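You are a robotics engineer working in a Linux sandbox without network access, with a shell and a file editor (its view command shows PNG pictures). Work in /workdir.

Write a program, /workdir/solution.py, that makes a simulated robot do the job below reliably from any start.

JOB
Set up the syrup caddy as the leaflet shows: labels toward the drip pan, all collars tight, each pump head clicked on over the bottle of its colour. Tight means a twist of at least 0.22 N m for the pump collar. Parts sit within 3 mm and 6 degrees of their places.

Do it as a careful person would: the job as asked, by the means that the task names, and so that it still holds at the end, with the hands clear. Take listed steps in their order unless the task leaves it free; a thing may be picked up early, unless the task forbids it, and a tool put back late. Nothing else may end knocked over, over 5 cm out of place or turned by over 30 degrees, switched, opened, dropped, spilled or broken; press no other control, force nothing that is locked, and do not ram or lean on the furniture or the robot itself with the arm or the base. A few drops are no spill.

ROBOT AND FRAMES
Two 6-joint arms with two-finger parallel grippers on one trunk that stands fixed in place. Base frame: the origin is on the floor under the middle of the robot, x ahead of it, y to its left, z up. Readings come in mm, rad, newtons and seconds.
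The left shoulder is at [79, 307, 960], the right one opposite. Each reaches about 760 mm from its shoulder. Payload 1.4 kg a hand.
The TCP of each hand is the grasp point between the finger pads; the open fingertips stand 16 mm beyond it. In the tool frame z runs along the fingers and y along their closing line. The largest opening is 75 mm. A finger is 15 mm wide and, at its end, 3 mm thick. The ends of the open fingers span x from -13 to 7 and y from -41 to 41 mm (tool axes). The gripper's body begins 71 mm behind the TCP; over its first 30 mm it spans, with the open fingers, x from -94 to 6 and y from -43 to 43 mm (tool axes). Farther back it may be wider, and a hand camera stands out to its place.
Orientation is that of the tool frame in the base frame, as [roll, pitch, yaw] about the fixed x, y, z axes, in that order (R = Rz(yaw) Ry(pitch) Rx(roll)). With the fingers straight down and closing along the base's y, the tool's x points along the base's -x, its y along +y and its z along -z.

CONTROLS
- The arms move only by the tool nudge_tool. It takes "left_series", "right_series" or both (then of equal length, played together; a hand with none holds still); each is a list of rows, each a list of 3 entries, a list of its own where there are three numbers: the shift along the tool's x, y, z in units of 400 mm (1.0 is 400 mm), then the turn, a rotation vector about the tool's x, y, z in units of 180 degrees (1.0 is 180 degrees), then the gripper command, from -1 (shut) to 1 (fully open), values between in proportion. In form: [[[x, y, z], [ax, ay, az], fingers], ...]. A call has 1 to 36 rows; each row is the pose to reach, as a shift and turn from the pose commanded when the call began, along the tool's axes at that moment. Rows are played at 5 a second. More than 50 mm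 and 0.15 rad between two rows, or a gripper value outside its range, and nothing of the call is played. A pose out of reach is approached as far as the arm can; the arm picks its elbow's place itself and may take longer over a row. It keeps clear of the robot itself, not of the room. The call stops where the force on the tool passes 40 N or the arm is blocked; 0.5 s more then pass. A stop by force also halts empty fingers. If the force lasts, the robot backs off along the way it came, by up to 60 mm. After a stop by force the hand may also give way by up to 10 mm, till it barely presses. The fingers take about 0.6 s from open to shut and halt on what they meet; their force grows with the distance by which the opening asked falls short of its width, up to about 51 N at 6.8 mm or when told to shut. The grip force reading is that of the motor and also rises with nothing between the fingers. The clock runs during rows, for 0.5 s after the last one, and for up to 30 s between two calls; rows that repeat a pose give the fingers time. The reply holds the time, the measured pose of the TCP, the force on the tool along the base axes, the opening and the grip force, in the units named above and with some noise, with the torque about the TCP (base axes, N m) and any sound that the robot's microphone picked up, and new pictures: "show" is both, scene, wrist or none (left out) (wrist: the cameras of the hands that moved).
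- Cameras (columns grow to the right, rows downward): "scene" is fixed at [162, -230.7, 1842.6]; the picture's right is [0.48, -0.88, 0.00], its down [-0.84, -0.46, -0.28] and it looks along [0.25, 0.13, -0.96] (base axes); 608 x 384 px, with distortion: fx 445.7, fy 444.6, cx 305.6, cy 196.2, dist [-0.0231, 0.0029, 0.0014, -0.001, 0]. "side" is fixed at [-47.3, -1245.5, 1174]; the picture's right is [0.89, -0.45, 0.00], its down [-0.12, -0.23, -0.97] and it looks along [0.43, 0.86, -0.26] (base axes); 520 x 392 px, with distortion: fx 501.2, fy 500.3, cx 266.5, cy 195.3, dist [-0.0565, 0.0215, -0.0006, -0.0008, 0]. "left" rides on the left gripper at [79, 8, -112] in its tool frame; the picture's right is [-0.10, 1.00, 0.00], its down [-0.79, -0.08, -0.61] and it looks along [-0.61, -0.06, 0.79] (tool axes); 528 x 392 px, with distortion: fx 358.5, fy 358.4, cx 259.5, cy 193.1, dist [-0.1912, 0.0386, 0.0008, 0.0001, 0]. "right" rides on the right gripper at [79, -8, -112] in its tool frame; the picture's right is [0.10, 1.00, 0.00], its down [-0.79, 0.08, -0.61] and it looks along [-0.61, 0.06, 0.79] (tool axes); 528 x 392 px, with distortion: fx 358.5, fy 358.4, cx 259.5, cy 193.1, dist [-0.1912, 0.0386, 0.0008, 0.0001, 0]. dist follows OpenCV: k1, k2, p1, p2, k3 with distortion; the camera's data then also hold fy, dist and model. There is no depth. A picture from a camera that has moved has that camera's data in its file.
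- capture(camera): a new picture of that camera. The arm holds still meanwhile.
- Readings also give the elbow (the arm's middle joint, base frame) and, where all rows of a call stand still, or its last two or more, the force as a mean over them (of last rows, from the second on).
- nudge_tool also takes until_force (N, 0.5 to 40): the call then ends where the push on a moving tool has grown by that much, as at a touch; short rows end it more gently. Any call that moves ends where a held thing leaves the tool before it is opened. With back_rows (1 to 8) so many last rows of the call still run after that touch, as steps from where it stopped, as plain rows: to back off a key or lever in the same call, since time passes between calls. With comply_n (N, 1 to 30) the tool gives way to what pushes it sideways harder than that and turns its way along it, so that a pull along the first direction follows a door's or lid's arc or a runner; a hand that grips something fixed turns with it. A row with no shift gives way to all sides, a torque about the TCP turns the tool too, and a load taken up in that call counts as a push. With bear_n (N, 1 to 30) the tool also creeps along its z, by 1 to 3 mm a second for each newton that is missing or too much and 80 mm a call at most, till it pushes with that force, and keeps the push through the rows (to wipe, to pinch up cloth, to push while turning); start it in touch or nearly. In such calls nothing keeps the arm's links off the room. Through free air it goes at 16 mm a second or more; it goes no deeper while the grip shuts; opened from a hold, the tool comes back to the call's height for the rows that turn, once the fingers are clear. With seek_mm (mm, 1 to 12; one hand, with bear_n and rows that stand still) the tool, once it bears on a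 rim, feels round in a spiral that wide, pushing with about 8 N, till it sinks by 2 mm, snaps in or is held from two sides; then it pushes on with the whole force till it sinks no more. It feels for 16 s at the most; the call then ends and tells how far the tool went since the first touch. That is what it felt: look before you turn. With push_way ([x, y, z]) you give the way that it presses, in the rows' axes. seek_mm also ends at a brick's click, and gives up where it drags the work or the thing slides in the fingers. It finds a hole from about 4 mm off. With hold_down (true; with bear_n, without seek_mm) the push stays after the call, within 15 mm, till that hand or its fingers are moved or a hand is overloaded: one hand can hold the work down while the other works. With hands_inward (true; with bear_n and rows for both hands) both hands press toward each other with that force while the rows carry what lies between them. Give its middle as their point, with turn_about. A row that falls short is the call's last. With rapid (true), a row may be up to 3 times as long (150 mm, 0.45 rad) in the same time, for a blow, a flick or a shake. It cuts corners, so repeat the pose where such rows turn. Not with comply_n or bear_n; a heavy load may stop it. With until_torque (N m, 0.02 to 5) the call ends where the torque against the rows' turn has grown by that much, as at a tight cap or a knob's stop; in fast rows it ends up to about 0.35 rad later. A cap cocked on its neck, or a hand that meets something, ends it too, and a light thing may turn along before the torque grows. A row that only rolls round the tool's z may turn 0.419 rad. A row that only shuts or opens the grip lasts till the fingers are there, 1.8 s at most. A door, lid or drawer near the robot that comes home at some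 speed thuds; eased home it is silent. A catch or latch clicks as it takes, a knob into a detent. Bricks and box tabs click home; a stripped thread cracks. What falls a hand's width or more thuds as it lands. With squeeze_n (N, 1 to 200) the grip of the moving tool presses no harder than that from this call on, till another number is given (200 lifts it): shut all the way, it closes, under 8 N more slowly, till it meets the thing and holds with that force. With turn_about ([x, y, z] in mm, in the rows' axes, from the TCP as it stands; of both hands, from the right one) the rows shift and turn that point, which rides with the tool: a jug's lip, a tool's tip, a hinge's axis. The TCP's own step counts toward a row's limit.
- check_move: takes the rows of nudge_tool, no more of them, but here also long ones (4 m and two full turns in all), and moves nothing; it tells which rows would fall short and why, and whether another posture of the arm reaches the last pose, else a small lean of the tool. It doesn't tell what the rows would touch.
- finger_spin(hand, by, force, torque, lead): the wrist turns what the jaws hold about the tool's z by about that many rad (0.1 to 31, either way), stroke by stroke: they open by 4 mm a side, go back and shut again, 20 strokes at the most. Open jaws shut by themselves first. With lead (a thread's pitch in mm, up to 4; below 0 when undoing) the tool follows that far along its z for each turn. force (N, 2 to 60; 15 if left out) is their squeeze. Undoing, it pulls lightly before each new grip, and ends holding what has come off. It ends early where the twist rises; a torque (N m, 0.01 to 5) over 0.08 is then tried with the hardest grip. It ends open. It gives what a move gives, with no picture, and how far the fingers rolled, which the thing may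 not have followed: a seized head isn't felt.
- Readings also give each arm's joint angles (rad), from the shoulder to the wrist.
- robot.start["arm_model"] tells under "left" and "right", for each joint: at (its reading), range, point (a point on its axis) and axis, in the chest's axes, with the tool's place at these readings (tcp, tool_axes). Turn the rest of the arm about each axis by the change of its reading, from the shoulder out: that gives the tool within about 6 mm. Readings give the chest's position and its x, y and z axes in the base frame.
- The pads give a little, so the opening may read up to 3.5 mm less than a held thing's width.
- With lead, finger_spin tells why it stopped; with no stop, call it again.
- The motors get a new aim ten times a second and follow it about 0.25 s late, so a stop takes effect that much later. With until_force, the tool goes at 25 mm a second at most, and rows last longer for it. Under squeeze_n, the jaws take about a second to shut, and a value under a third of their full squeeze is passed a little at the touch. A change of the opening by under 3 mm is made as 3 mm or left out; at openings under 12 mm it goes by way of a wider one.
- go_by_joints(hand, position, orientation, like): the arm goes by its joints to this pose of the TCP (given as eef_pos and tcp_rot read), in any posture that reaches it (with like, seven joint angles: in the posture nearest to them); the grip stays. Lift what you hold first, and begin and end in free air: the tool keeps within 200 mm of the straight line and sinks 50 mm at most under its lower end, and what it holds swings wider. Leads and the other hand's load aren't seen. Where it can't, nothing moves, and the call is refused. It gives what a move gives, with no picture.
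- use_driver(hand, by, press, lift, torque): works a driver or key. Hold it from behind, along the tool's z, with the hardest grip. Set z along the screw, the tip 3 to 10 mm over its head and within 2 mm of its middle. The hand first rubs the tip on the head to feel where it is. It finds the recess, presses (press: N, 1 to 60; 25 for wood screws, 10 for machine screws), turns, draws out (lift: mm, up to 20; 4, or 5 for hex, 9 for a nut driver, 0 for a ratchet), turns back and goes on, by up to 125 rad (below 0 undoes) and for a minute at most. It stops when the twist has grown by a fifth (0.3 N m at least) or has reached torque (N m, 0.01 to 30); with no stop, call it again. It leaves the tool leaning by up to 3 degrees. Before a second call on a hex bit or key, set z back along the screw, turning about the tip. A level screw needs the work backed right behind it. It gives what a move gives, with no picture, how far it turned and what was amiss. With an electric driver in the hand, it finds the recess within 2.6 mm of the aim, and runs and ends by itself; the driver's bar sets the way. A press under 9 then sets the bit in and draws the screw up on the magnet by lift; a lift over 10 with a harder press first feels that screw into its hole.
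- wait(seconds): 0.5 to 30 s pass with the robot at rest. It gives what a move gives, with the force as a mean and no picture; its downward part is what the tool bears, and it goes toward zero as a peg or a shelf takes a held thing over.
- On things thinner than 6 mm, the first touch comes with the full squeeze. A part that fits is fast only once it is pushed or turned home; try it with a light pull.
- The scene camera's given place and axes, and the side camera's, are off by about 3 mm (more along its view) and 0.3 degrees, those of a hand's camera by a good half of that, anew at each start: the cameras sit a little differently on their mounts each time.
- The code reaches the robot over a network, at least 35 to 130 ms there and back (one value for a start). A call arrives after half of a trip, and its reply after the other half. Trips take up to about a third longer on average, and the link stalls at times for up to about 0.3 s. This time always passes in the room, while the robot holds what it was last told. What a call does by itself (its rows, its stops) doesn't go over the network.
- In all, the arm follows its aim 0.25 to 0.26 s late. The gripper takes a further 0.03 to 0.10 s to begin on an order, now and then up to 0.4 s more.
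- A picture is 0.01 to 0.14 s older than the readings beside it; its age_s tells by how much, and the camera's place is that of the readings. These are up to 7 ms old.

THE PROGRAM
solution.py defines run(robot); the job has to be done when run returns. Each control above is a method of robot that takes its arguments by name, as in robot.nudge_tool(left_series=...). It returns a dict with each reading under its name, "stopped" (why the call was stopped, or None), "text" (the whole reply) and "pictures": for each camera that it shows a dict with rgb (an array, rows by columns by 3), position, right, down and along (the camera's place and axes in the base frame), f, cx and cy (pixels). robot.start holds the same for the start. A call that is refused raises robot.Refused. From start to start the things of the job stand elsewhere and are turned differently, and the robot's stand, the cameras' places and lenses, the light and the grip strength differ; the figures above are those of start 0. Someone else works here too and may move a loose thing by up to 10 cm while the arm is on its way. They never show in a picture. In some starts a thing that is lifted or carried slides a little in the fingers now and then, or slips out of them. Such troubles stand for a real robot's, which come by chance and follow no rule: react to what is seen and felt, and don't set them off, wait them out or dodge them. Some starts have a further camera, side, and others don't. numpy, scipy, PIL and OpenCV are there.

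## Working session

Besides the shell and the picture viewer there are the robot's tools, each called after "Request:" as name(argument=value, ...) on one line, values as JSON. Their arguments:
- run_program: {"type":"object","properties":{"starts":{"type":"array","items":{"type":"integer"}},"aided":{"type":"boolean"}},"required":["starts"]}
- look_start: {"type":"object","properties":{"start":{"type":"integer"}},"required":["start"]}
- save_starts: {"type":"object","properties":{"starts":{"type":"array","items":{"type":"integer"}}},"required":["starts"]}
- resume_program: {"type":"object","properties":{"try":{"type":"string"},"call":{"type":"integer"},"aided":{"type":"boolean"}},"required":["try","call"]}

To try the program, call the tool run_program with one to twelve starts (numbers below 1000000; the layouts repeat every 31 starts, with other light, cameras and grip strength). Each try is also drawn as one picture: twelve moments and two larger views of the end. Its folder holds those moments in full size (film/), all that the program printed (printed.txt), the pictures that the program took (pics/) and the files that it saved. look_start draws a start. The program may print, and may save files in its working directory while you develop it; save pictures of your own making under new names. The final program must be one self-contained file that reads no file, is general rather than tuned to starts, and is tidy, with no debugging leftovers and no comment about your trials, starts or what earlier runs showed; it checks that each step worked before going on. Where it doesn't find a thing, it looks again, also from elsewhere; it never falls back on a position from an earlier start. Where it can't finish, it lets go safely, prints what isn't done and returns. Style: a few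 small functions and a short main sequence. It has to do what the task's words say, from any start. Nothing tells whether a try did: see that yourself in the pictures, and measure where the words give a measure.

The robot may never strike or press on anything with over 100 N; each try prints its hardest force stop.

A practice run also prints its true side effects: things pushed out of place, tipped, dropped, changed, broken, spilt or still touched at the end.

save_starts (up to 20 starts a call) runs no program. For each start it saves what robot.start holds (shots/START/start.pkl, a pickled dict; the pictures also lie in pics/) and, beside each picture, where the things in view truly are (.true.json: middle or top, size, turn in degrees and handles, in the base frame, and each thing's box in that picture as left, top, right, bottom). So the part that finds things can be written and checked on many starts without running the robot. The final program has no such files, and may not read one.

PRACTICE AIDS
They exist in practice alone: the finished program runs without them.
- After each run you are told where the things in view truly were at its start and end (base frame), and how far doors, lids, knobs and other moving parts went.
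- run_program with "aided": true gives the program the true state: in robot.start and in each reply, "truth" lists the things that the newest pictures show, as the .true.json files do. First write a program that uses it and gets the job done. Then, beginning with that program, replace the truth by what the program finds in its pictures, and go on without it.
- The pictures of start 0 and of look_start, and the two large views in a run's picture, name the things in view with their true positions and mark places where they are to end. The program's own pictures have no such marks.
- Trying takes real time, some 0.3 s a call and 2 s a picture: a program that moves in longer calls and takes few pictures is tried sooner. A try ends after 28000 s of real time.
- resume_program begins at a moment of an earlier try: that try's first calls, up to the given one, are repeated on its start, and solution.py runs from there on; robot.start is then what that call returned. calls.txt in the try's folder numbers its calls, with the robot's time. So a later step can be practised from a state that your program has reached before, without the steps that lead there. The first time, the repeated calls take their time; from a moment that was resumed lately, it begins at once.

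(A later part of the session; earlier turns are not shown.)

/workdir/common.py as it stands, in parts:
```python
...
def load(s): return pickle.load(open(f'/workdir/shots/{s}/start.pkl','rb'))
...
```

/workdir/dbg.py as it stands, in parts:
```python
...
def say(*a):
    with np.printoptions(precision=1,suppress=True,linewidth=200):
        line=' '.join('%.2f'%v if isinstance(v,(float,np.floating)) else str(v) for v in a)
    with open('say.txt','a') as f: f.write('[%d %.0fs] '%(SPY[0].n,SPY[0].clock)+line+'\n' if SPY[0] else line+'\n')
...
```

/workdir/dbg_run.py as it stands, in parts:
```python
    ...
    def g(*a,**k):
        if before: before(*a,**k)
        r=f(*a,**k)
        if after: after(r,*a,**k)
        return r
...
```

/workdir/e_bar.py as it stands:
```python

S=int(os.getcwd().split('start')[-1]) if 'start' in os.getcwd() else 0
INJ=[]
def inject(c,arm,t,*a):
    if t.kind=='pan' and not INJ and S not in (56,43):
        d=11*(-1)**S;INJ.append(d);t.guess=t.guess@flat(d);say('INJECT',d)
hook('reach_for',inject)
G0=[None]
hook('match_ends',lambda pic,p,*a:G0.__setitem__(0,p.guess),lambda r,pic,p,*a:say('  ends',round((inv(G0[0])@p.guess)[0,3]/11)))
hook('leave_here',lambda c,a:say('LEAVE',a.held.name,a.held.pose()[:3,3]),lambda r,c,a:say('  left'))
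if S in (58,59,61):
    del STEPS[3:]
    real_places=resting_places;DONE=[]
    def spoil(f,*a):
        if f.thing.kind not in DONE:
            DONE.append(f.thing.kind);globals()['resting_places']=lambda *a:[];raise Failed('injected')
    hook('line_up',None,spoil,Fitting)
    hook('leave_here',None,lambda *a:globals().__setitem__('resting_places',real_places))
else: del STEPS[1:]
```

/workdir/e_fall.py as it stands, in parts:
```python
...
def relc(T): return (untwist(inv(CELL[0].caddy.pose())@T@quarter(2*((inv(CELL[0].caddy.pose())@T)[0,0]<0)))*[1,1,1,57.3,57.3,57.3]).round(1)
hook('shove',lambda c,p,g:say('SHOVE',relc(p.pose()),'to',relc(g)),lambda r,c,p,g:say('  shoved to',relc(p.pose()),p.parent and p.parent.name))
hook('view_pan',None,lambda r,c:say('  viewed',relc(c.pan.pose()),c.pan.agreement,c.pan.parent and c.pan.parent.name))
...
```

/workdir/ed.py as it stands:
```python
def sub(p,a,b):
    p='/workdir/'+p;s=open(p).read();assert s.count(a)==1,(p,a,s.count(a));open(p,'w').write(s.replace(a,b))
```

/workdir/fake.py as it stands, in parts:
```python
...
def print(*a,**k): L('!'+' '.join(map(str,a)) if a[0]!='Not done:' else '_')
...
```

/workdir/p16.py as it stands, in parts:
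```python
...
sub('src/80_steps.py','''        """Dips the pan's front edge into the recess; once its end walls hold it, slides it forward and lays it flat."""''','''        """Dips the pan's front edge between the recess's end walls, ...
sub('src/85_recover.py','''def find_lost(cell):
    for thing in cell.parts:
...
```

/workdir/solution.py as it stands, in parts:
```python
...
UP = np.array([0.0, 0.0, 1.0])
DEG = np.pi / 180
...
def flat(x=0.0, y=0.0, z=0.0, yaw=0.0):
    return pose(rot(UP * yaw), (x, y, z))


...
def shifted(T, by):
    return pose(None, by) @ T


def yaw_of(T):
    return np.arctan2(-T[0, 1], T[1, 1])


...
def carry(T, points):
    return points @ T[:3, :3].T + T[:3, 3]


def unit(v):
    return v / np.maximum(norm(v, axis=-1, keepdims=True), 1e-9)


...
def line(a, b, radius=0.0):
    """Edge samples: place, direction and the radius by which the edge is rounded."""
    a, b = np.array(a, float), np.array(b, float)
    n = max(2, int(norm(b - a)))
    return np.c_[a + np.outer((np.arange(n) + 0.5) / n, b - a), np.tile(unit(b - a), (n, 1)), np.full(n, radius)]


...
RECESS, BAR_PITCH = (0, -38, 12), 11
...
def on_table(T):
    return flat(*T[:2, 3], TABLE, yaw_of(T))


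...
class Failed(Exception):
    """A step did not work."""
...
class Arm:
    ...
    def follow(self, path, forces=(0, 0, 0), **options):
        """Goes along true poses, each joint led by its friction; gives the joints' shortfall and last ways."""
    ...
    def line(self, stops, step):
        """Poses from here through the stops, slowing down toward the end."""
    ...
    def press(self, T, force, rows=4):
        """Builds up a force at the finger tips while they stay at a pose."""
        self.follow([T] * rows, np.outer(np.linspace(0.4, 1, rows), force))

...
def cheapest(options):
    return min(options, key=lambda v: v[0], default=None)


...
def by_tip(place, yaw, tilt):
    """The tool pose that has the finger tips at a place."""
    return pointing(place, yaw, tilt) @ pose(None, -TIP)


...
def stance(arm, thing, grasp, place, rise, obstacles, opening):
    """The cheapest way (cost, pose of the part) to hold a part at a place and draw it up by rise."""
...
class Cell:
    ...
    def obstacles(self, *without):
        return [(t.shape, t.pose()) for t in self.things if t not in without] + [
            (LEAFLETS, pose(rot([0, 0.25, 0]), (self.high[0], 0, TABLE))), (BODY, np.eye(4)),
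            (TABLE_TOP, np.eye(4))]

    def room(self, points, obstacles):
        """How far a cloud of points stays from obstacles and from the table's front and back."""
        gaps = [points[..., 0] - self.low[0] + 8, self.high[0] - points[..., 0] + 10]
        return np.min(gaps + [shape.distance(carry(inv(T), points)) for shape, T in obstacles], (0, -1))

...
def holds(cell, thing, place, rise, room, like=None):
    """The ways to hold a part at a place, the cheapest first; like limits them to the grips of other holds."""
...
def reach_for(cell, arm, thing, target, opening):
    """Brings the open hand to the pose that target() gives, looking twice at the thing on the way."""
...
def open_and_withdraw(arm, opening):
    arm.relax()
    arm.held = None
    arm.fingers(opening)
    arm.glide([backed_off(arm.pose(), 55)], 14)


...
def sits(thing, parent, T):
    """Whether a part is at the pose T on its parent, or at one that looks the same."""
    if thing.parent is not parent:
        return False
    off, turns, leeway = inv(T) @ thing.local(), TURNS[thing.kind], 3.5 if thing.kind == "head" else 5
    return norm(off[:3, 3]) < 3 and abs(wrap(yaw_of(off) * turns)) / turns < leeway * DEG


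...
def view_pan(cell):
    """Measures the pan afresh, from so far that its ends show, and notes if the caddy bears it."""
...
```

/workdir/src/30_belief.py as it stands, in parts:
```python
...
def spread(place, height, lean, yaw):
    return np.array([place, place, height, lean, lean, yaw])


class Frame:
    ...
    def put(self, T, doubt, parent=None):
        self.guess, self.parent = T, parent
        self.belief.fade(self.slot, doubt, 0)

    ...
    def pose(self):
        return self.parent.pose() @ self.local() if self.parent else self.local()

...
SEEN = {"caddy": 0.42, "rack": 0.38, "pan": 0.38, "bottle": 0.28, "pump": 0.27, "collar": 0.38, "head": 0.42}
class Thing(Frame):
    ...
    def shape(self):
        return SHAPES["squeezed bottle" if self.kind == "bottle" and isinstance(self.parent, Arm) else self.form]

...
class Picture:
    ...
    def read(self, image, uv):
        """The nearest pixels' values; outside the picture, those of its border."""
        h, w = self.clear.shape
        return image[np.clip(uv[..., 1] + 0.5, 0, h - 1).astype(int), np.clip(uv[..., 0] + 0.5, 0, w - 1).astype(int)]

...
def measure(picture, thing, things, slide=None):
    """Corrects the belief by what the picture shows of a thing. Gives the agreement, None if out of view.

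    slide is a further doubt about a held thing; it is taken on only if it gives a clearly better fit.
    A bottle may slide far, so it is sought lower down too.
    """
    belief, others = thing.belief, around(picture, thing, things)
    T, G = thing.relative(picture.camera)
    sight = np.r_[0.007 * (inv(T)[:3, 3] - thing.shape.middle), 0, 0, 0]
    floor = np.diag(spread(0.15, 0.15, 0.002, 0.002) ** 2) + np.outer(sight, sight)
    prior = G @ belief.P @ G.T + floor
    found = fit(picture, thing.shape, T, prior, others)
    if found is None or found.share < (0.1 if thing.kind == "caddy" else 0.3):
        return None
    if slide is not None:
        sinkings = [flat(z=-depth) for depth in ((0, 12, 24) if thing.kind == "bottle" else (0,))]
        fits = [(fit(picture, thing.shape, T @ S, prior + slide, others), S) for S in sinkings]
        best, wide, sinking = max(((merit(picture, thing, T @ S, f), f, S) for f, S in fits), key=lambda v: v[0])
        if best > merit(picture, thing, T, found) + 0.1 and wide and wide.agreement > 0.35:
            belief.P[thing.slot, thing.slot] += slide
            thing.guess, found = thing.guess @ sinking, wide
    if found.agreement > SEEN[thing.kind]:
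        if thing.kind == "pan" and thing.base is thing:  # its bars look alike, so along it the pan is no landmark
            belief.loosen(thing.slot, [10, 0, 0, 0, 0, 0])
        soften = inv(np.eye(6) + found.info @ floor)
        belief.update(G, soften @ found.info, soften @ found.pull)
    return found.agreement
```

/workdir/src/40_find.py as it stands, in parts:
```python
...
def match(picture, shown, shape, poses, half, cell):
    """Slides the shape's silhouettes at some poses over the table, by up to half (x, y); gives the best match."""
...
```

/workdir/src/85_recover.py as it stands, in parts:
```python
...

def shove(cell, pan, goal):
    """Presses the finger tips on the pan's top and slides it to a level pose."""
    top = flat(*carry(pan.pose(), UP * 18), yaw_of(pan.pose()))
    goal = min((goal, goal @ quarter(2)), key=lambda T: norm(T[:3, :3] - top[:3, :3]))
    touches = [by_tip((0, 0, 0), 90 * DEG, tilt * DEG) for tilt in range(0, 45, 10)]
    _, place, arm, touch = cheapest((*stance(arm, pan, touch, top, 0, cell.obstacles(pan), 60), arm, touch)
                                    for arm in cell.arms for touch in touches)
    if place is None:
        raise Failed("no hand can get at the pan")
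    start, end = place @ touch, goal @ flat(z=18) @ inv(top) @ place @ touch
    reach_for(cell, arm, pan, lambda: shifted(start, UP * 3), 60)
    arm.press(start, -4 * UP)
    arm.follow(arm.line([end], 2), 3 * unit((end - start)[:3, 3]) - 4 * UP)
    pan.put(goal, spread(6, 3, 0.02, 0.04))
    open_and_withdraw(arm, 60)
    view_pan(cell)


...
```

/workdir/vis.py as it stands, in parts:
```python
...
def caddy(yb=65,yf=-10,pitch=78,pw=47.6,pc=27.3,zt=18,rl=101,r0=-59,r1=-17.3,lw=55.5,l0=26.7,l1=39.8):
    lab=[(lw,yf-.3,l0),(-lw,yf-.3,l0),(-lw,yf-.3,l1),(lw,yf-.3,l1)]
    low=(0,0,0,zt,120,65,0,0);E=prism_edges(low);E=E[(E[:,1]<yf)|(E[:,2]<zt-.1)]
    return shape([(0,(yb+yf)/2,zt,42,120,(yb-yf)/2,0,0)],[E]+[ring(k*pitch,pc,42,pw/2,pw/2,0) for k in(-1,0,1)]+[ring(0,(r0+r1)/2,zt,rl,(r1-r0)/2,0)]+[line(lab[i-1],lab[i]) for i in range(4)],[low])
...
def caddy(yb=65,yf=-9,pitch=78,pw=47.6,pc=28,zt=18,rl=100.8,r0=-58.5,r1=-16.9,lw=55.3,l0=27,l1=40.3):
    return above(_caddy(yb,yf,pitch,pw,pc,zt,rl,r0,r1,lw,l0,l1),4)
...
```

```bash
cd /workdir && cat t111.py; echo ------; cat t113.py; echo -----; cat t112.py; cat src/50_arm.py | sed -n 1,170p
```

```text
import os;os.environ['OMP_NUM_THREADS']=os.environ['OPENBLAS_NUM_THREADS']='1'
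exec(open('/workdir/t32.py').read().split("class C")[0])
cv2.setNumThreads(1)
def one(f):
    d=pickle.load(open(f,'rb'));S=d['post']
    if not S['side'] or int(f[-8:-4])<13: return
    B,pic=picture_of(d);pic.camera.guess=S['cam'];ts=[]
    for (k,c,T,*_) in S['things']:
        t=Thing(B,k,c);t.put(T,np.ones(6)*1e-3);ts.append(t)
    cad=[t for t in ts if t.kind=='caddy'];post=[x for x in S['things'] if x[0]=='caddy']
    if not cad or post[0][4] is None: return
    cad=cad[0];T=inv(S['cam'])@post[0][2]
    r,X=max(((fit(pic,cad.shape,T@flat(x),np.diag(spread(4,2,0.01,0.01)**2),around(pic,cad,ts)),flat(x)) for x in (-8,0,8)),key=lambda r:r[0].agreement if r[0] else 0)
    if r is None: return
    near=carry(inv(post[0][2]),carry(S['tool'],TIP))*[1,1,0];near=np.clip(near,[-100,-50,19],[100,50,19])
    return f,post[0][4],r.agreement,r.share,carry(X@twist(r.twist),near)-near,any(x[3] for x in S['things'])
from multiprocessing import Pool
fs=[f for r in ('038','041','042','043','044','046','047','048','050') for f in sorted(glob.glob('runs/%s_*/o/*.pkl'%r))]
print(len(fs),flush=True)
with Pool(os.cpu_count()) as p: R=[r for r in p.map(one,fs,8) if r]
pickle.dump(R,open('t111.pkl','wb'))
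------
exec(open('/workdir/t32.py').read().split("class C")[0])
import sys
class Unpk(pickle.Unpickler):
    def persistent_load(s,k): return None if k=="spy" else globals()[k]
def pose_arm(arm,d):
    q=inverse(arm.s,camera_pose(d['data'])@inv(arm.camera.guess))
    arm.play=np.clip(arm.play-(q-arm.q),-BACKLASH,BACKLASH);moved=np.abs(q-arm.q).max()
    arm.belief.fade(arm.wobble,WOBBLE,np.exp(-moved/0.3-0.45));arm.q=q
    return Picture(d['data'],arm.camera,d['pre']['opening'])
def caddy_err(c,pic):
    T=c.caddy.relative(pic.camera)[0];others=[o for o in around(pic,c.caddy,[t for t in c.things if t is not c.pan])]
    r,X=max(((fit(pic,c.caddy.shape,T@flat(x),np.diag(spread(4,2,0.01,0.01)**2),others),flat(x)) for x in (-8,0,8)),key=lambda r:r[0].agreement if r[0] else 0)
    return r.agreement,untwist(X@twist(r.twist))[:3].round(1)
real_measure=measure
def measure(pic,t,*a):
    x=t.belief.x.copy();T0=t.relative(pic.camera)[0];C0=CC[0].caddy.relative(pic.camera)[0];r=real_measure(pic,t,*a)
    if r is not None and V: print('     ',t.name,'%.2f'%r,'moved',untwist(inv(T0)@t.relative(pic.camera)[0])[:3].round(1),'caddy moved',untwist(inv(C0)@CC[0].caddy.relative(pic.camera)[0])[:3].round(1))
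    return r
CC=[None];V=1
import inspect
src=open("src/30_belief.py").read();i=src.index("def measure");exec(src[i:].replace("0.1 if thing.kind","0.24 if thing.kind").replace("def measure","def real_measure"))
for run,cellno,looks,probe in [('050_start43',12,(15,17),36),('043_start43',12,(15,17),23),('047_start43',12,(15,17),23)]:
    c=CC[0]=Unpk(open('runs/%s/o/%04d.cell'%(run,cellno),'rb')).load();arm=c.arms[1];print(run)
    for n in looks:
        pic=pose_arm(arm,pickle.load(open('runs/%s/o/%04d.pkl'%(run,n),'rb')));arm.picture=lambda:pic
        print('  ',n,'pan sd',np.sqrt(np.diag((lambda G:G@c.belief.P@G.T)(c.pan.relative(pic.camera)[1])))[:3].round(1));g=c.pan.guess;c.look(arm);print('   bars',untwist(inv(g)@c.pan.guess)[0].round())
    print('  caddy err',caddy_err(c,pose_arm(arm,pickle.load(open('runs/%s/o/%04d.pkl'%(run,probe),'rb')))))
-----
exec(open('/workdir/t32.py').read().split("class C")[0])
import sys
class Unpk(pickle.Unpickler):
    def persistent_load(s,k): return None if k=="spy" else globals()[k]
def pose_arm(arm,d):
    q=inverse(arm.s,camera_pose(d['data'])@inv(arm.camera.guess))
    arm.play=np.clip(arm.play-(q-arm.q),-BACKLASH,BACKLASH);moved=np.abs(q-arm.q).max()
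    arm.belief.fade(arm.wobble,WOBBLE,np.exp(-moved/0.3-0.45));arm.q=q
    return Picture(d['data'],arm.camera,d['pre']['opening'])
def caddy_err(c,pic):
    T=c.caddy.relative(pic.camera)[0];others=[o for o in around(pic,c.caddy,[t for t in c.things if t is not c.pan])]
    r,X=max(((fit(pic,c.caddy.shape,T@flat(x),np.diag(spread(4,2,0.01,0.01)**2),others),flat(x)) for x in (-8,0,8)),key=lambda r:r[0].agreement if r[0] else 0)
    return r.agreement,untwist(X@twist(r.twist))[:3].round(1)
real_measure=measure
def measure(pic,t,*a):
    x=t.belief.x.copy();T0=t.relative(pic.camera)[0];C0=CC[0].caddy.relative(pic.camera)[0];r=real_measure(pic,t,*a)
    if r is not None and V: print('     ',t.name,'%.2f'%r,'moved',untwist(inv(T0)@t.relative(pic.camera)[0])[:3].round(1),'caddy moved',untwist(inv(C0)@CC[0].caddy.relative(pic.camera)[0])[:3].round(1))
    return r
CC=[None];V=1
for run,cellno,looks,probe in [('050_start43',12,(15,17),36),('043_start43',12,(15,17),23),('047_start43',12,(15,17),23)]:
    c=CC[0]=Unpk(open('runs/%s/o/%04d.cell'%(run,cellno),'rb')).load();arm=c.arms[1];print(run)
    for n in looks:
        pic=pose_arm(arm,pickle.load(open('runs/%s/o/%04d.pkl'%(run,n),'rb')));arm.picture=lambda:pic
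        print('  ',n,'pan sd',np.sqrt(np.diag((lambda G:G@c.belief.P@G.T)(c.pan.relative(pic.camera)[1])))[:3].round(1));g=c.pan.guess;c.look(arm);print('   bars',untwist(inv(g)@c.pan.guess)[0].round())
    print('  caddy err',caddy_err(c,pose_arm(arm,pickle.load(open('runs/%s/o/%04d.pkl'%(run,probe),'rb')))))
# ---------------------------------------------------------------- an arm

TIP = np.array([1.0, 0.0, 16.0])
STIFFNESS = np.array([80, 80, 80, 10, 10, 10]) * 1000.0
FRICTION = np.array([4.5, 13, 9.5, 7, 7.5, 6]) / 1000
BACKLASH = np.array([3.6, 0.8, 0.3, 0.2, 1.3, 1.2]) / 1000
WOBBLE = np.array([1.5, 1.2, 1.2, 2, 2, 2]) / 1000
WEIGHT = {"bottle": 2.2, "pan": 0.8}


class Failed(Exception):
    """A step did not work."""


class Stopped(Failed):
    """The robot stopped a move before its end."""


class Arm:
    """Moves one arm by true poses: the readings are corrected by the estimated errors of its joints."""

    lost = False

    def __init__(self, robot, side, belief):
        self.robot, self.side, self.s, self.belief = robot, side, SIDES[side], belief
        self.foot = Frame(belief, flat(60, 300 * self.s, 920), spread(3, 3, 0.007, 0.004))
        self.zero = belief.slot([0.012, 0.012, 0.012, 0.05, 0.04, 0.05])
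        self.wobble = belief.slot(WOBBLE)
        self.q, self.play, self.bias, self.friction = None, np.zeros(6), np.zeros(6), FRICTION
        self.grip, self.held, self.heard = 1.0, None, ""
        self.note(robot.start)
        self.command = self.reading
        mount = inv(self.reading) @ camera_pose(robot.start["pictures"][side])
        self.camera = Frame(belief, mount, spread(1.5, 3, 0.0025, 0.0025), self)

    def note(self, reply):
        self.opening, self.moment = reply[f"{self.side}_width"], reply[f"{self.side}_moment"]
        self.heard += "".join(line for line in reply.get("text", "").splitlines() if line.startswith("heard"))
        turn = Rotation.from_euler("xyz", reply[f"{self.side}_tcp_rot"]).as_matrix()
        self.reading, self.joints = pose(turn, reply[f"{self.side}_eef_pos"]), reply[f"{self.side}_joint angles"]
        q = inverse(self.s, self.reading)
        if self.q is not None:
            self.play = np.clip(self.play - (q - self.q), -BACKLASH, BACKLASH)
            moved = np.abs(q - self.q).max()
            self.belief.fade(self.wobble, WOBBLE, np.exp(-moved / 0.3 - 0.15 * min(moved / 0.005, 1)))
        self.q = q

    def error(self, q):
        """What the joints' true angles have over their readings."""
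        sag = [0, 0.003 * (0.6 + np.sin(q[1])), 0.005, 0, 0, 0]
        return self.belief.x[self.zero] + self.belief.x[self.wobble] + sag

    def mounting(self):
        return self.foot.pose() @ inv(self.foot.guess)

    def pose(self):
        return self.mounting() @ forward(self.s, self.q + self.play + self.error(self.q))[0]

    def jacobian(self):
        J, screws = self.foot.jacobian(), forward(self.s, self.q + self.error(self.q))[1]
        J[:, self.zero] = J[:, self.wobble] = screws
        return J

    def angles(self, T):
        """The readings that the joints have at a true pose."""
        q = inverse(self.s, inv(self.mounting()) @ T)
        return q - self.error(q)

    def slack(self, T):
        """How far the joints stay from their limits at a true pose."""
        q = self.angles(T)
        return min((q - LOW).min(), (HIGH - q).min())

    def picture(self):
        data = self.robot.capture(camera=self.side)["pictures"][self.side]
        return Picture(data, self.camera, self.opening)

    def send(self, poses, **options):
        """Plays commanded poses, as the robot reckons them."""
        path = [self.command]
        for T in poses:
            path += between(path[-1], T, 48, 0.145)
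        for k in range(1, len(path), 36):
            steps = [untwist(inv(self.command) @ T) for T in path[k:k + 36]]
            rows = [[list(d[:3] / 400), list(d[3:] / np.pi), float(self.grip)] for d in steps]
            reply = self.robot.nudge_tool(**{f"{self.side}_series": rows}, **options)
            self.note(reply)
            self.command = path[k:k + 36][-1]
            if reply["stopped"] or "out of reach" in reply["text"]:
                self.resume()
                raise Stopped(reply["stopped"] or "the pose is out of reach")

    def resume(self):
        """Commands the pose that the arm has reached."""
        self.command = forward(self.s, self.q + self.bias)[0]
        angles = Rotation.from_matrix(self.command[:3, :3]).as_euler("xyz")
        try:
            self.note(self.robot.go_by_joints(hand=self.side, position=list(self.command[:3, 3]),
                                              orientation=list(angles), like=list(self.joints)))
        except self.robot.Refused:
            self.command = self.reading

    def spring(self, q, force):
        """The joint offsets that make the finger tips bear their load and press with a force (N, base axes)."""
        T, screws = forward(self.s, q + self.error(q))
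        force = force + UP * (WEIGHT.get(self.held.kind, 0) if self.held else 0)
        return screws.T @ np.r_[force, np.cross(carry(T, TIP), force)] / STIFFNESS

    def follow(self, path, forces=(0, 0, 0), **options):
        """Goes along true poses, each joint led by its friction; gives the joints' shortfall and last ways."""
        rows, way, last = [], np.zeros(6), self.q + self.play
        for T, force in zip(path, np.broadcast_to(forces, (len(path), 3))):
            q = self.angles(T)
            way, last = np.clip(way + (q - last) / 0.0008, -1, 1), q
            motor = q + BACKLASH * way - self.play * (1 - np.abs(way))
            rows.append(forward(self.s, motor + self.bias + self.friction * way + self.spring(q, force))[0])
        self.send(rows + rows[-1:], **options)
        return motor - self.q, way

    def line(self, stops, step):
        """Poses from here through the stops, slowing down toward the end."""
        path = [self.pose()]
        for T in stops:
            path += between(path[-1], T, step, min(step / 200, 0.13))
        rest = untwist(inv(path[-1]) @ path[-2])
        if norm(rest[:3]) + 200 * norm(rest[3:]) > 6:
            path[-1:-1] = [path[-1] @ twist(rest * share) for share in (0.4, 0.1)]
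        return path[1:]

    def glide(self, stops, step=30.0):
        """Goes through free air, and learns from it how the joints trail their commands."""
        start = self.q
        short, way = self.follow(self.line(stops, step))
        if np.abs(short).max() > 0.1:
            self.resume()
            raise Stopped("the arm fell short")
        gain = 0.4 + 0.5 * min(np.abs(self.q - start).max() / 0.3, 1)
        self.bias = np.clip(self.bias + gain * short * np.abs(way), -0.04, 0.04)
        self.friction = np.clip(self.friction + (0.9 - gain) / 4 * short * way, 0.5 * FRICTION, 1.8 * FRICTION)

    def miss(self, T, point=TIP):
        return carry(T, point) - carry(self.pose(), point)

    def settle(self, T, point=TIP, within=1.0, tries=3):
        """Brings a point of the tool's frame to where it is at the pose T."""
        for _ in range(tries):
            if norm(self.miss(T, point) * [1, 1, 0.5]) < within:
                break
            self.glide([T], 8)

    def press(self, T, force, rows=4):
        """Builds up a force at the finger tips while they stay at a pose."""
        self.follow([T] * rows, np.outer(np.linspace(0.4, 1, rows), force))

    def bear(self, T, force):
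        """Raises the push at a pose to a force; leading the joints by most of it keeps it straight down."""
        ramp = np.minimum(force + np.arange(-7, 5), force)
        self.follow([T] * len(ramp), np.outer(ramp, -0.6 * UP), bear_n=force, push_way=list(-self.command[2, :3]))

    def relax(self):
        """Takes the push off what the hand touches."""
        self.follow([self.pose()])

    def fingers(self, opening, **options):
        self.grip = min(opening / 37.5 - 1, 1)
        self.send([self.command] * 2, **options)
```

```bash
cd /workdir && cat > t114.py <<'EOF'
import pickle,re,numpy as np,collections
R=pickle.load(open('t111.pkl','rb'))
ctx=collections.Counter();rows=[]
for f,q0,q,share,err,held in R:
    if share>=0.24: continue
    d=f.rsplit('/o/',1)[0];n=int(f[-8:-4]);last=''
    for l in open(d+'/say.txt'):
        m=re.match(r'\[(\d+) ',l)
        if m and int(m.group(1))==n and ' look ' in l: last=l.split('look',1)[1].strip()[:22]
    rows.append((last.split(' q=')[0],held,round(share,2),round(q0,2),round(q,2),np.round(np.linalg.norm(err[:2]),1),f[5:]))
for r in sorted(rows): print(*r)
EOF
python3 t114.py
```

```text
blue bottle False 0.1 0.71 0.71 0.2 038_start243/o/0255.pkl
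blue bottle False 0.15 0.63 0.63 0.3 038_start240/o/0174.pkl
blue bottle False 0.2 0.6 0.6 2.5 038_start243/o/0222.pkl
blue bottle True 0.13 0.66 0.67 0.1 038_start240/o/0162.pkl
blue bottle True 0.14 0.7 0.7 0.3 038_start240/o/0154.pkl
collar False 0.11 0.64 0.65 0.3 038_start243/o/0080.pkl
collar False 0.21 0.73 0.74 0.6 038_start243/o/0066.pkl
collar False 0.21 0.75 0.73 0.3 038_start243/o/0086.pkl
pan False 0.1 0.76 0.78 1.4 041_start57/o/0036.pkl
pan False 0.11 0.73 0.73 0.6 047_start56/o/0051.pkl
pan False 0.11 0.79 0.8 2.2 046_start253/o/0017.pkl
pan False 0.11 0.8 0.8 0.3 050_start55/o/0017.pkl
pan False 0.11 0.8 0.81 4.9 046_start55/o/0017.pkl
pan False 0.12 0.68 0.69 0.2 043_start48/o/0017.pkl
pan False 0.12 0.69 0.69 3.2 047_start56/o/0030.pkl
pan False 0.12 0.73 0.72 0.5 046_start56/o/0051.pkl
pan False 0.12 0.78 0.79 3.4 048_start55/o/0017.pkl
pan False 0.12 0.8 0.79 1.8 038_start238/o/0080.pkl
pan False 0.13 0.65 0.65 1.5 043_start48/o/0083.pkl
pan False 0.13 0.67 0.66 12.7 048_start43/o/0015.pkl
pan False 0.13 0.68 0.51 15.0 046_start56/o/0029.pkl
pan False 0.13 0.69 0.81 14.8 047_start59/o/0036.pkl
pan False 0.13 0.74 0.75 0.7 038_start238/o/0078.pkl
pan False 0.14 0.72 0.72 0.2 046_start45/o/0017.pkl
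pan False 0.14 0.73 0.73 0.4 042_start45/o/0017.pkl
pan False 0.14 0.74 0.73 1.1 042_start54/o/0027.pkl
pan False 0.15 0.62 0.62 0.2 043_start48/o/0015.pkl
pan False 0.15 0.67 0.68 12.8 043_start43/o/0015.pkl
pan False 0.15 0.71 0.71 0.5 043_start45/o/0017.pkl
pan False 0.15 0.72 0.72 0.3 041_start45/o/0017.pkl
pan False 0.16 0.7 0.71 0.5 047_start45/o/0017.pkl
pan False 0.16 0.71 0.71 0.2 048_start45/o/0017.pkl
pan False 0.17 0.57 0.57 0.6 042_start47/o/0090.pkl
pan False 0.17 0.62 0.62 2.8 041_start46/o/0235.pkl
pan False 0.17 0.7 0.7 1.0 046_start253/o/0015.pkl
pan False 0.17 0.87 0.88 0.8 041_start52/o/0030.pkl
pan False 0.18 0.7 0.71 1.3 048_start55/o/0015.pkl
pan False 0.18 0.76 0.77 1.3 041_start57/o/0034.pkl
pan False 0.18 0.81 0.81 0.3 038_start243/o/0017.pkl
pan False 0.18 0.88 0.88 0.2 041_start60/o/0017.pkl
pan False 0.19 0.6 0.61 3.6 050_start43/o/0148.pkl
pan False 0.19 0.62 0.63 1.9 041_start46/o/0164.pkl
pan False 0.19 0.76 0.75 12.5 050_start43/o/0015.pkl
pan False 0.19 0.84 0.85 0.6 041_start52/o/0017.pkl
pan False 0.2 0.59 0.59 1.5 041_start46/o/0093.pkl
pan False 0.2 0.6 0.56 14.4 047_start61/o/0017.pkl
pan False 0.2 0.63 0.63 1.6 043_start48/o/0081.pkl
pan False 0.2 0.75 0.73 0.7 047_start43/o/0015.pkl
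pan False 0.2 0.91 0.91 2.8 041_start60/o/0029.pkl
pan False 0.21 0.58 0.71 13.3 038_start240/o/0017.pkl
pan False 0.21 0.62 0.62 9.2 046_start56/o/0049.pkl
pan False 0.21 0.62 0.75 15.1 043_start54/o/0017.pkl
pan False 0.21 0.63 0.6 8.1 047_start56/o/0049.pkl
pan False 0.21 0.63 0.63 1.6 046_start45/o/0032.pkl
pan False 0.21 0.67 0.67 0.5 050_start53/o/0017.pkl
pan False 0.21 0.67 0.76 15.5 047_start59/o/0034.pkl
pan False 0.21 0.7 0.55 12.6 050_start55/o/0015.pkl
pan False 0.21 0.9 0.9 0.2 038_start238/o/0105.pkl
pan False 0.22 0.61 0.61 0.5 042_start45/o/0029.pkl
pan False 0.22 0.61 0.62 1.7 048_start45/o/0028.pkl
pan False 0.22 0.61 0.72 12.2 042_start54/o/0019.pkl
pan False 0.22 0.67 0.67 0.3 044_start46/o/0034.pkl
pan False 0.22 0.71 0.71 0.7 048_start53/o/0039.pkl
pan False 0.22 0.78 0.78 0.0 038_start238/o/0056.pkl
pan False 0.22 0.9 0.9 0.8 041_start52/o/0054.pkl
pan False 0.23 0.61 0.61 0.5 041_start45/o/0028.pkl
pan False 0.23 0.61 0.61 1.7 043_start45/o/0028.pkl
pan False 0.23 0.66 0.66 0.2 046_start45/o/0015.pkl
pan False 0.23 0.66 0.66 0.6 048_start53/o/0017.pkl
pan False 0.23 0.66 0.67 0.9 047_start53/o/0017.pkl
pan False 0.23 0.67 0.67 0.2 048_start45/o/0015.pkl
pan False 0.23 0.67 0.67 0.4 041_start45/o/0015.pkl
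pan False 0.23 0.68 0.61 8.0 046_start55/o/0015.pkl
pan False 0.23 0.68 0.68 0.3 042_start46/o/0037.pkl
pan False 0.23 0.68 0.68 0.4 043_start46/o/0036.pkl
pan False 0.23 0.68 0.68 1.0 042_start54/o/0025.pkl
pan False 0.24 0.6 0.61 1.4 047_start45/o/0028.pkl
pan False 0.24 0.61 0.61 1.0 043_start54/o/0078.pkl
pan False 0.24 0.67 0.67 0.2 043_start45/o/0015.pkl
pan True 0.14 0.79 0.79 2.2 041_start52/o/0024.pkl
pan True 0.15 0.5 0.5 2.7 041_start46/o/0297.pkl
pan True 0.16 0.57 0.59 0.7 042_start46/o/0149.pkl
pan True 0.16 0.73 0.73 0.4 043_start45/o/0022.pkl
pan True 0.17 0.7 0.7 1.3 042_start45/o/0023.pkl
pan True 0.17 0.71 0.71 1.4 041_start45/o/0022.pkl
pan True 0.17 0.71 0.72 2.2 047_start45/o/0022.pkl
pan True 0.17 0.72 0.72 2.3 048_start45/o/0022.pkl
pan True 0.18 0.69 0.69 1.4 046_start45/o/0026.pkl
pan True 0.18 0.86 0.87 1.2 038_start238/o/0050.pkl
pan True 0.19 0.54 0.55 1.2 042_start47/o/0078.pkl
pan True 0.22 0.61 0.61 1.3 041_start46/o/0083.pkl
pan True 0.22 0.67 0.67 1.0 043_start48/o/0069.pkl
pump False 0.16 0.51 0.52 3.9 038_start240/o/0179.pkl
pump False 0.2 0.61 0.62 1.9 038_start240/o/0177.pkl
pump True 0.21 0.59 0.63 1.4 038_start238/o/0262.pkl
red bottle False 0.13 0.52 0.54 0.1 038_start238/o/0226.pkl
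red bottle False 0.17 0.75 0.75 0.2 038_start240/o/0125.pkl
red bottle False 0.18 0.6 0.62 1.1 038_start240/o/0087.pkl
red bottle False 0.2 0.81 0.81 6.0 038_start243/o/0214.pkl
red bottle False 0.23 0.71 0.72 0.5 038_start244/o/0123.pkl
red bottle True 0.17 0.75 0.76 0.0 038_start240/o/0114.pkl
red bottle True 0.18 0.79 0.82 0.9 038_start243/o/0202.pkl
red bottle True 0.24 0.65 0.66 1.3 038_start238/o/0208.pkl
red head False 0.12 0.66 0.62 8.1 038_start243/o/0047.pkl
red head False 0.15 0.64 0.7 6.5 038_start243/o/0045.pkl
yellow bottle False 0.17 0.9 0.91 0.2 038_start240/o/0083.pkl
yellow bottle False 0.23 0.78 0.78 0.2 038_start243/o/0168.pkl
yellow bottle True 0.16 0.9 0.91 0.1 038_start240/o/0072.pkl
yellow bottle True 0.21 0.78 0.79 0.3 038_start243/o/0156.pkl
yellow bottle True 0.22 0.76 0.78 9.4 038_start244/o/0071.pkl
yellow bottle True 0.23 0.64 0.59 6.3 038_start238/o/0181.pkl
```

```bash
cd /workdir && grep -n -E "FALL|SHOVE|shoved|viewed|XX|==|aslant|   f " runs/050_start44/say.txt | cut -c1-220 | head -90; grep -n "RECESS\|POCKETS =" src/20_shapes.py; grep -n -A12 '"caddy"' src/20_shapes.py | head -60
```

```text
1:[0 0s] == find real 0 cpu 0
35:[12 28s] == round 0 real 30 cpu 8
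40:[20 40s]    f [-5.   0.2  5. ]  tip[ 502.8 -102.   769.4] lag[-23.5   0.6   3.4] F[7.3, 0.4, -5.6] M[-0.01, -0.32, 0.32] w30.2
41:[21 41s]    f [-6.   0.2  5. ]  tip[ 497.5 -102.1  768.4] lag[-29.5  -2.7  -1.7] F[8.1, 1.7, -4.8] M[-0.19, -0.15, 0.36] w30.2
52:[38 68s] FALL at 19 of 35 [ 458.8 -183.3  855. ] rel caddy [-50.8  44.3 114.5]
54:[41 74s] == round 1 real 78 cpu 11
58:[50 91s]   aslant pan q=0.74 est tilt 0.20
59:[50 91s]   viewed [-53.9  42.1  41.3  -0.2  -0.   -0.4] 0.74 caddy
65:[59 109s] FALL at 10 of 17 [ 542.  -159.   813.9] rel caddy [ -4.7 -29.4  73.5]
67:[62 114s] == round 2 real 114 cpu 16
71:[71 126s]   aslant pan q=0.70 est tilt 1.77
72:[71 126s]   viewed [ -2.2 -33.8  12.8   0.5  -1.7   0.4] 0.70 caddy
73:[71 126s] SHOVE [ -2.2 -33.8  12.8   0.5  -1.7   0.4] to [  0. -38.  12.  -0.   0.   0.]
77:[81 142s]    f [ 2.8  1.  -4.5]  tip[ 564.  -155.1  777.3] lag[-14.7   3.2 -28.3] F[-2.5, -1.9, 5.4] M[-0.16, 0.07, -0.01] w60.2
79:[87 149s]   aslant pan q=0.72 est tilt 0.82
80:[87 149s]   viewed [ -2.9 -34.5  16.   -0.5  -0.7   0.3] 0.72 caddy
81:[87 149s]   shoved to [ -2.9 -34.5  16.   -0.5  -0.7   0.3] caddy
82:[87 149s] XX there is no way to reach the pan or its place
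84:[89 154s]   aslant pan q=0.74 est tilt 0.72
85:[89 154s]   viewed [ -3.9 -33.6  16.8  -0.2  -0.7   0.4] 0.74 caddy
86:[89 154s] SHOVE [ -3.9 -33.6  16.8  -0.2  -0.7   0.4] to [  0. -38.  12.   0.  -0.   0.]
90:[99 169s]    f [ 2.1  1.1 -5.9]  tip[ 554.5 -157.1  777.3] lag[-16.   4. -32.] F[-4.0, -1.5, 7.6] M[-0.13, 0.13, 0.0] w60.2
92:[105 176s]   aslant pan q=0.73 est tilt 9.05
93:[105 176s]   viewed [ -1.6 -37.1  17.5   8.8   2.   -0.1] 0.73 caddy
94:[105 176s]   shoved to [ -1.6 -37.1  17.5   8.8   2.   -0.1] caddy
100:[114 192s] FALL at 2 of 4 [ 551.7 -156.8  776.4] rel caddy [ -0.1 -38.1  36.1]
102:[116 197s] == round 3 real 195 cpu 28
105:[122 206s] XX the pose is out of reach
107:[124 209s]   aslant pan q=0.75 est tilt 0.27
108:[124 209s]   viewed [ -1.6 -35.1  13.2  -0.1   0.2  -0.4] 0.75 caddy
116:[141 235s]    f [-0. -0. -2.] [-0.5  3.4  5.2  8.1  0.2 -0.1] tip[ 549.7 -156.4  769.4] lag[ -1.8  -2.6 -11.8] F[2.4, 0.8, 4.0] M[-0.06, 0.03, 0.01] w39.5
117:[142 236s]    f [ 0.5  1.9 -2. ] [ 3.6  2.5  3.5  8.3 -0.2 -0.1] tip[ 551.7 -152.8  767.7] lag[ 4.7 16.1 -1.3] F[2.0, -2.3, 2.0] M[0.09, 0.06, 0.17] w39.5
118:[143 238s]    f [-0.5 -1.9 -2. ] [-2.1  3.2  4.3  7.6  0.4 -0.1] tip[ 549.4 -158.   768.6] lag[  0.7 -18.4   4.3] F[4.8, 4.5, -0.2] M[-0.05, 0.06, -0.11] w39.5
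120:[144 239s]    f [ 2.4 -0.7 -2. ] [ 0.2 -1.7  3.5  8.1 -0.1  0. ] tip[ 554.8 -157.2  767.7] lag[18.  -7.6 -0.5] F[-7.0, -0.5, -1.7] M[-0.04, 0.0, 0.03] w39.5
121:[145 243s]    f [ 1.4 -0.4 -3. ] [-0.6 -1.2 -0.7  0.1 -0.  -0.1] tip[ 552.5 -157.4  763.6] lag[11.5 -1.8  8.5] F[3.2, 1.0, 0.4] M[0.07, 0.01, -0.02] w39.5
126:[153 253s]   aslant pan q=0.76 est tilt 0.48
127:[153 253s]   viewed [ -1.4 -38.1  11.6  -0.4  -0.2  -0.4] 0.76 caddy
128:[153 253s] == retire real 256 cpu 36
116:POCKETS = {"yellow": (-78, 28, 12), "red": (0, 28, 12), "blue": (78, 28, 12)}
117:RECESS, BAR_PITCH = (0, -38, 12), 11
119:    "caddy": Shape([box(0, 28, 19, 42, 120, 37), box(0, 0, 0, 19, 120, 65)],
120-                   [ring(x, y, 42, 24, 24) for x, y, _ in POCKETS.values()]
121-                   + [ring(0, -38, 19, 101.5, 20.6), panel(-9.2, 55, 26.9, 40.2)],
122-                   [box(0, 28, 0, 42, 120, 37)], lambda x, y, z: (z > 4) & ((y < -8.9) | (abs(z - 19) > 0.1))),
123-    "pan": Shape([box(0, 0, 0, 18, 100.2, 20, 6)],
124-                 [line((x + d, -16, 17.7), (x + d, 16, 17.7)) for x in range(-88, 89, BAR_PITCH) for d in (-1.6, 1.6)],
125-                 keep=lambda x, y, z: z > 1),
126-    "bottle": bottle_shape(22.6, 3.5),
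127-    "squeezed bottle": bottle_shape(22.0, 3.9),
128-    "rack": Shape([box(0, 0, 92, 112, 95, 20), box(0, 0, 0, 8, 95, 35)] + [box(x, 0, 8, 92, 5, 20) for x in (-90, 90)],
129-                  keep=lambda x, y, z: (z > 2) & ((abs(x) < 94.9) | (abs(z - 92) > 0.1))),
130-    "pump": Shape([rod(0, 70, 2.6), rod(72, 100, 7.5), rod(100, 102.5, 12.1), rod(102.5, 122.3, 7), rod(122.3, 134, 4)],
131-                  keep=lambda x, y, z: (z < 67) | (z > 71)),
```

```bash
cd /workdir && cat > p18.py <<'EOF'
from ed import sub
sub('src/30_belief.py','''    A bottle may slide far, so it is sought lower down too.
    """''','''    A bottle may slide far, so it is sought lower down too. A sliver of the caddy may fit in more than one way,
    so only a hand that is putting a part in goes by it.
    """''')
sub('src/30_belief.py','''    if found.agreement > SEEN[thing.kind]:
''','''    if found.agreement > SEEN[thing.kind] and (found.share > 0.24 or any(isinstance(t.parent, Arm) for t in things)):
''')
s=open('src/85_recover.py').read()
i=s.index('def shove')
s=s[:i]+'''def shove(cell, pan, goals):
    """Presses the finger tips on the pan's top and slides it through some level poses."""
    top = flat(*carry(pan.pose(), UP * 18), yaw_of(pan.pose()))
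    touches = [by_tip((0, 0, 0), 90 * DEG, tilt * DEG) for tilt in range(0, 45, 10)]
    _, place, arm, touch = cheapest((*stance(arm, pan, touch, top, 0, cell.obstacles(pan), 60), arm, touch)
                                    for arm in cell.arms for touch in touches)
    if place is None:
        raise Failed("no hand can get at the pan")
    turn = flat(yaw=np.pi * (goals[0][:3, 0] @ place[:3, 0] < 0))
    path = [place @ touch] + [goal @ turn @ flat(z=18) @ touch for goal in goals]
    reach_for(cell, arm, pan, lambda: shifted(path[0], UP * 3), 60)
    arm.press(path[0], -4 * UP)
    for start, end in zip(path, path[1:]):
        arm.follow(arm.line([end], 2), 4.5 * unit((end - start)[:3, 3]) - 4 * UP)
    pan.put(goals[-1], spread(6, 3, 0.02, 0.04))
    open_and_withdraw(arm, 60)
    view_pan(cell)


def free_pan(cell):
    """If the caddy or the rack keeps the fingers from the pan, shoves it into its recess or into the open."""
    pan, fixed = cell.pan, [(t.shape, t.pose()) for t in (cell.caddy, cell.rack)]

    def gap(T):
        return cell.room(carry(T, pan.shape.footprint), fixed)

    view_pan(cell)
    if sits(pan, cell.caddy, flat(*RECESS)) or gap(on_table(pan.pose())) > 20 or holds(cell, pan, pan.pose(), 25, 10):
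        return
    wiggle = [cell.caddy.pose() @ flat(*RECESS) @ flat(x, y) for x, y in ((0, 3), (4, 3), (-4, 3), (0, -2))]
    shove(cell, pan, wiggle if pan.parent else [max((on_table(pan.pose()) @ flat(0, y) for y in (-25, 25)), key=gap)])

'''
open('src/85_recover.py','w').write(s)
sub('e_fall.py',"relc(p.pose()),'to',relc(g))","relc(p.pose()),'to',relc(g[-1]))")
sub('e_bar.py',"def spoil(f,*a):","def spoil(r,f,*a):")
EOF
python3 p18.py && cat src/*.py dbg.py dbg_run.py e_fall.py > solution.py && python3 -m py_compile solution.py && awk 'length>120{print FILENAME": "FNR}' src/*.py
```

```text
(no output)
```

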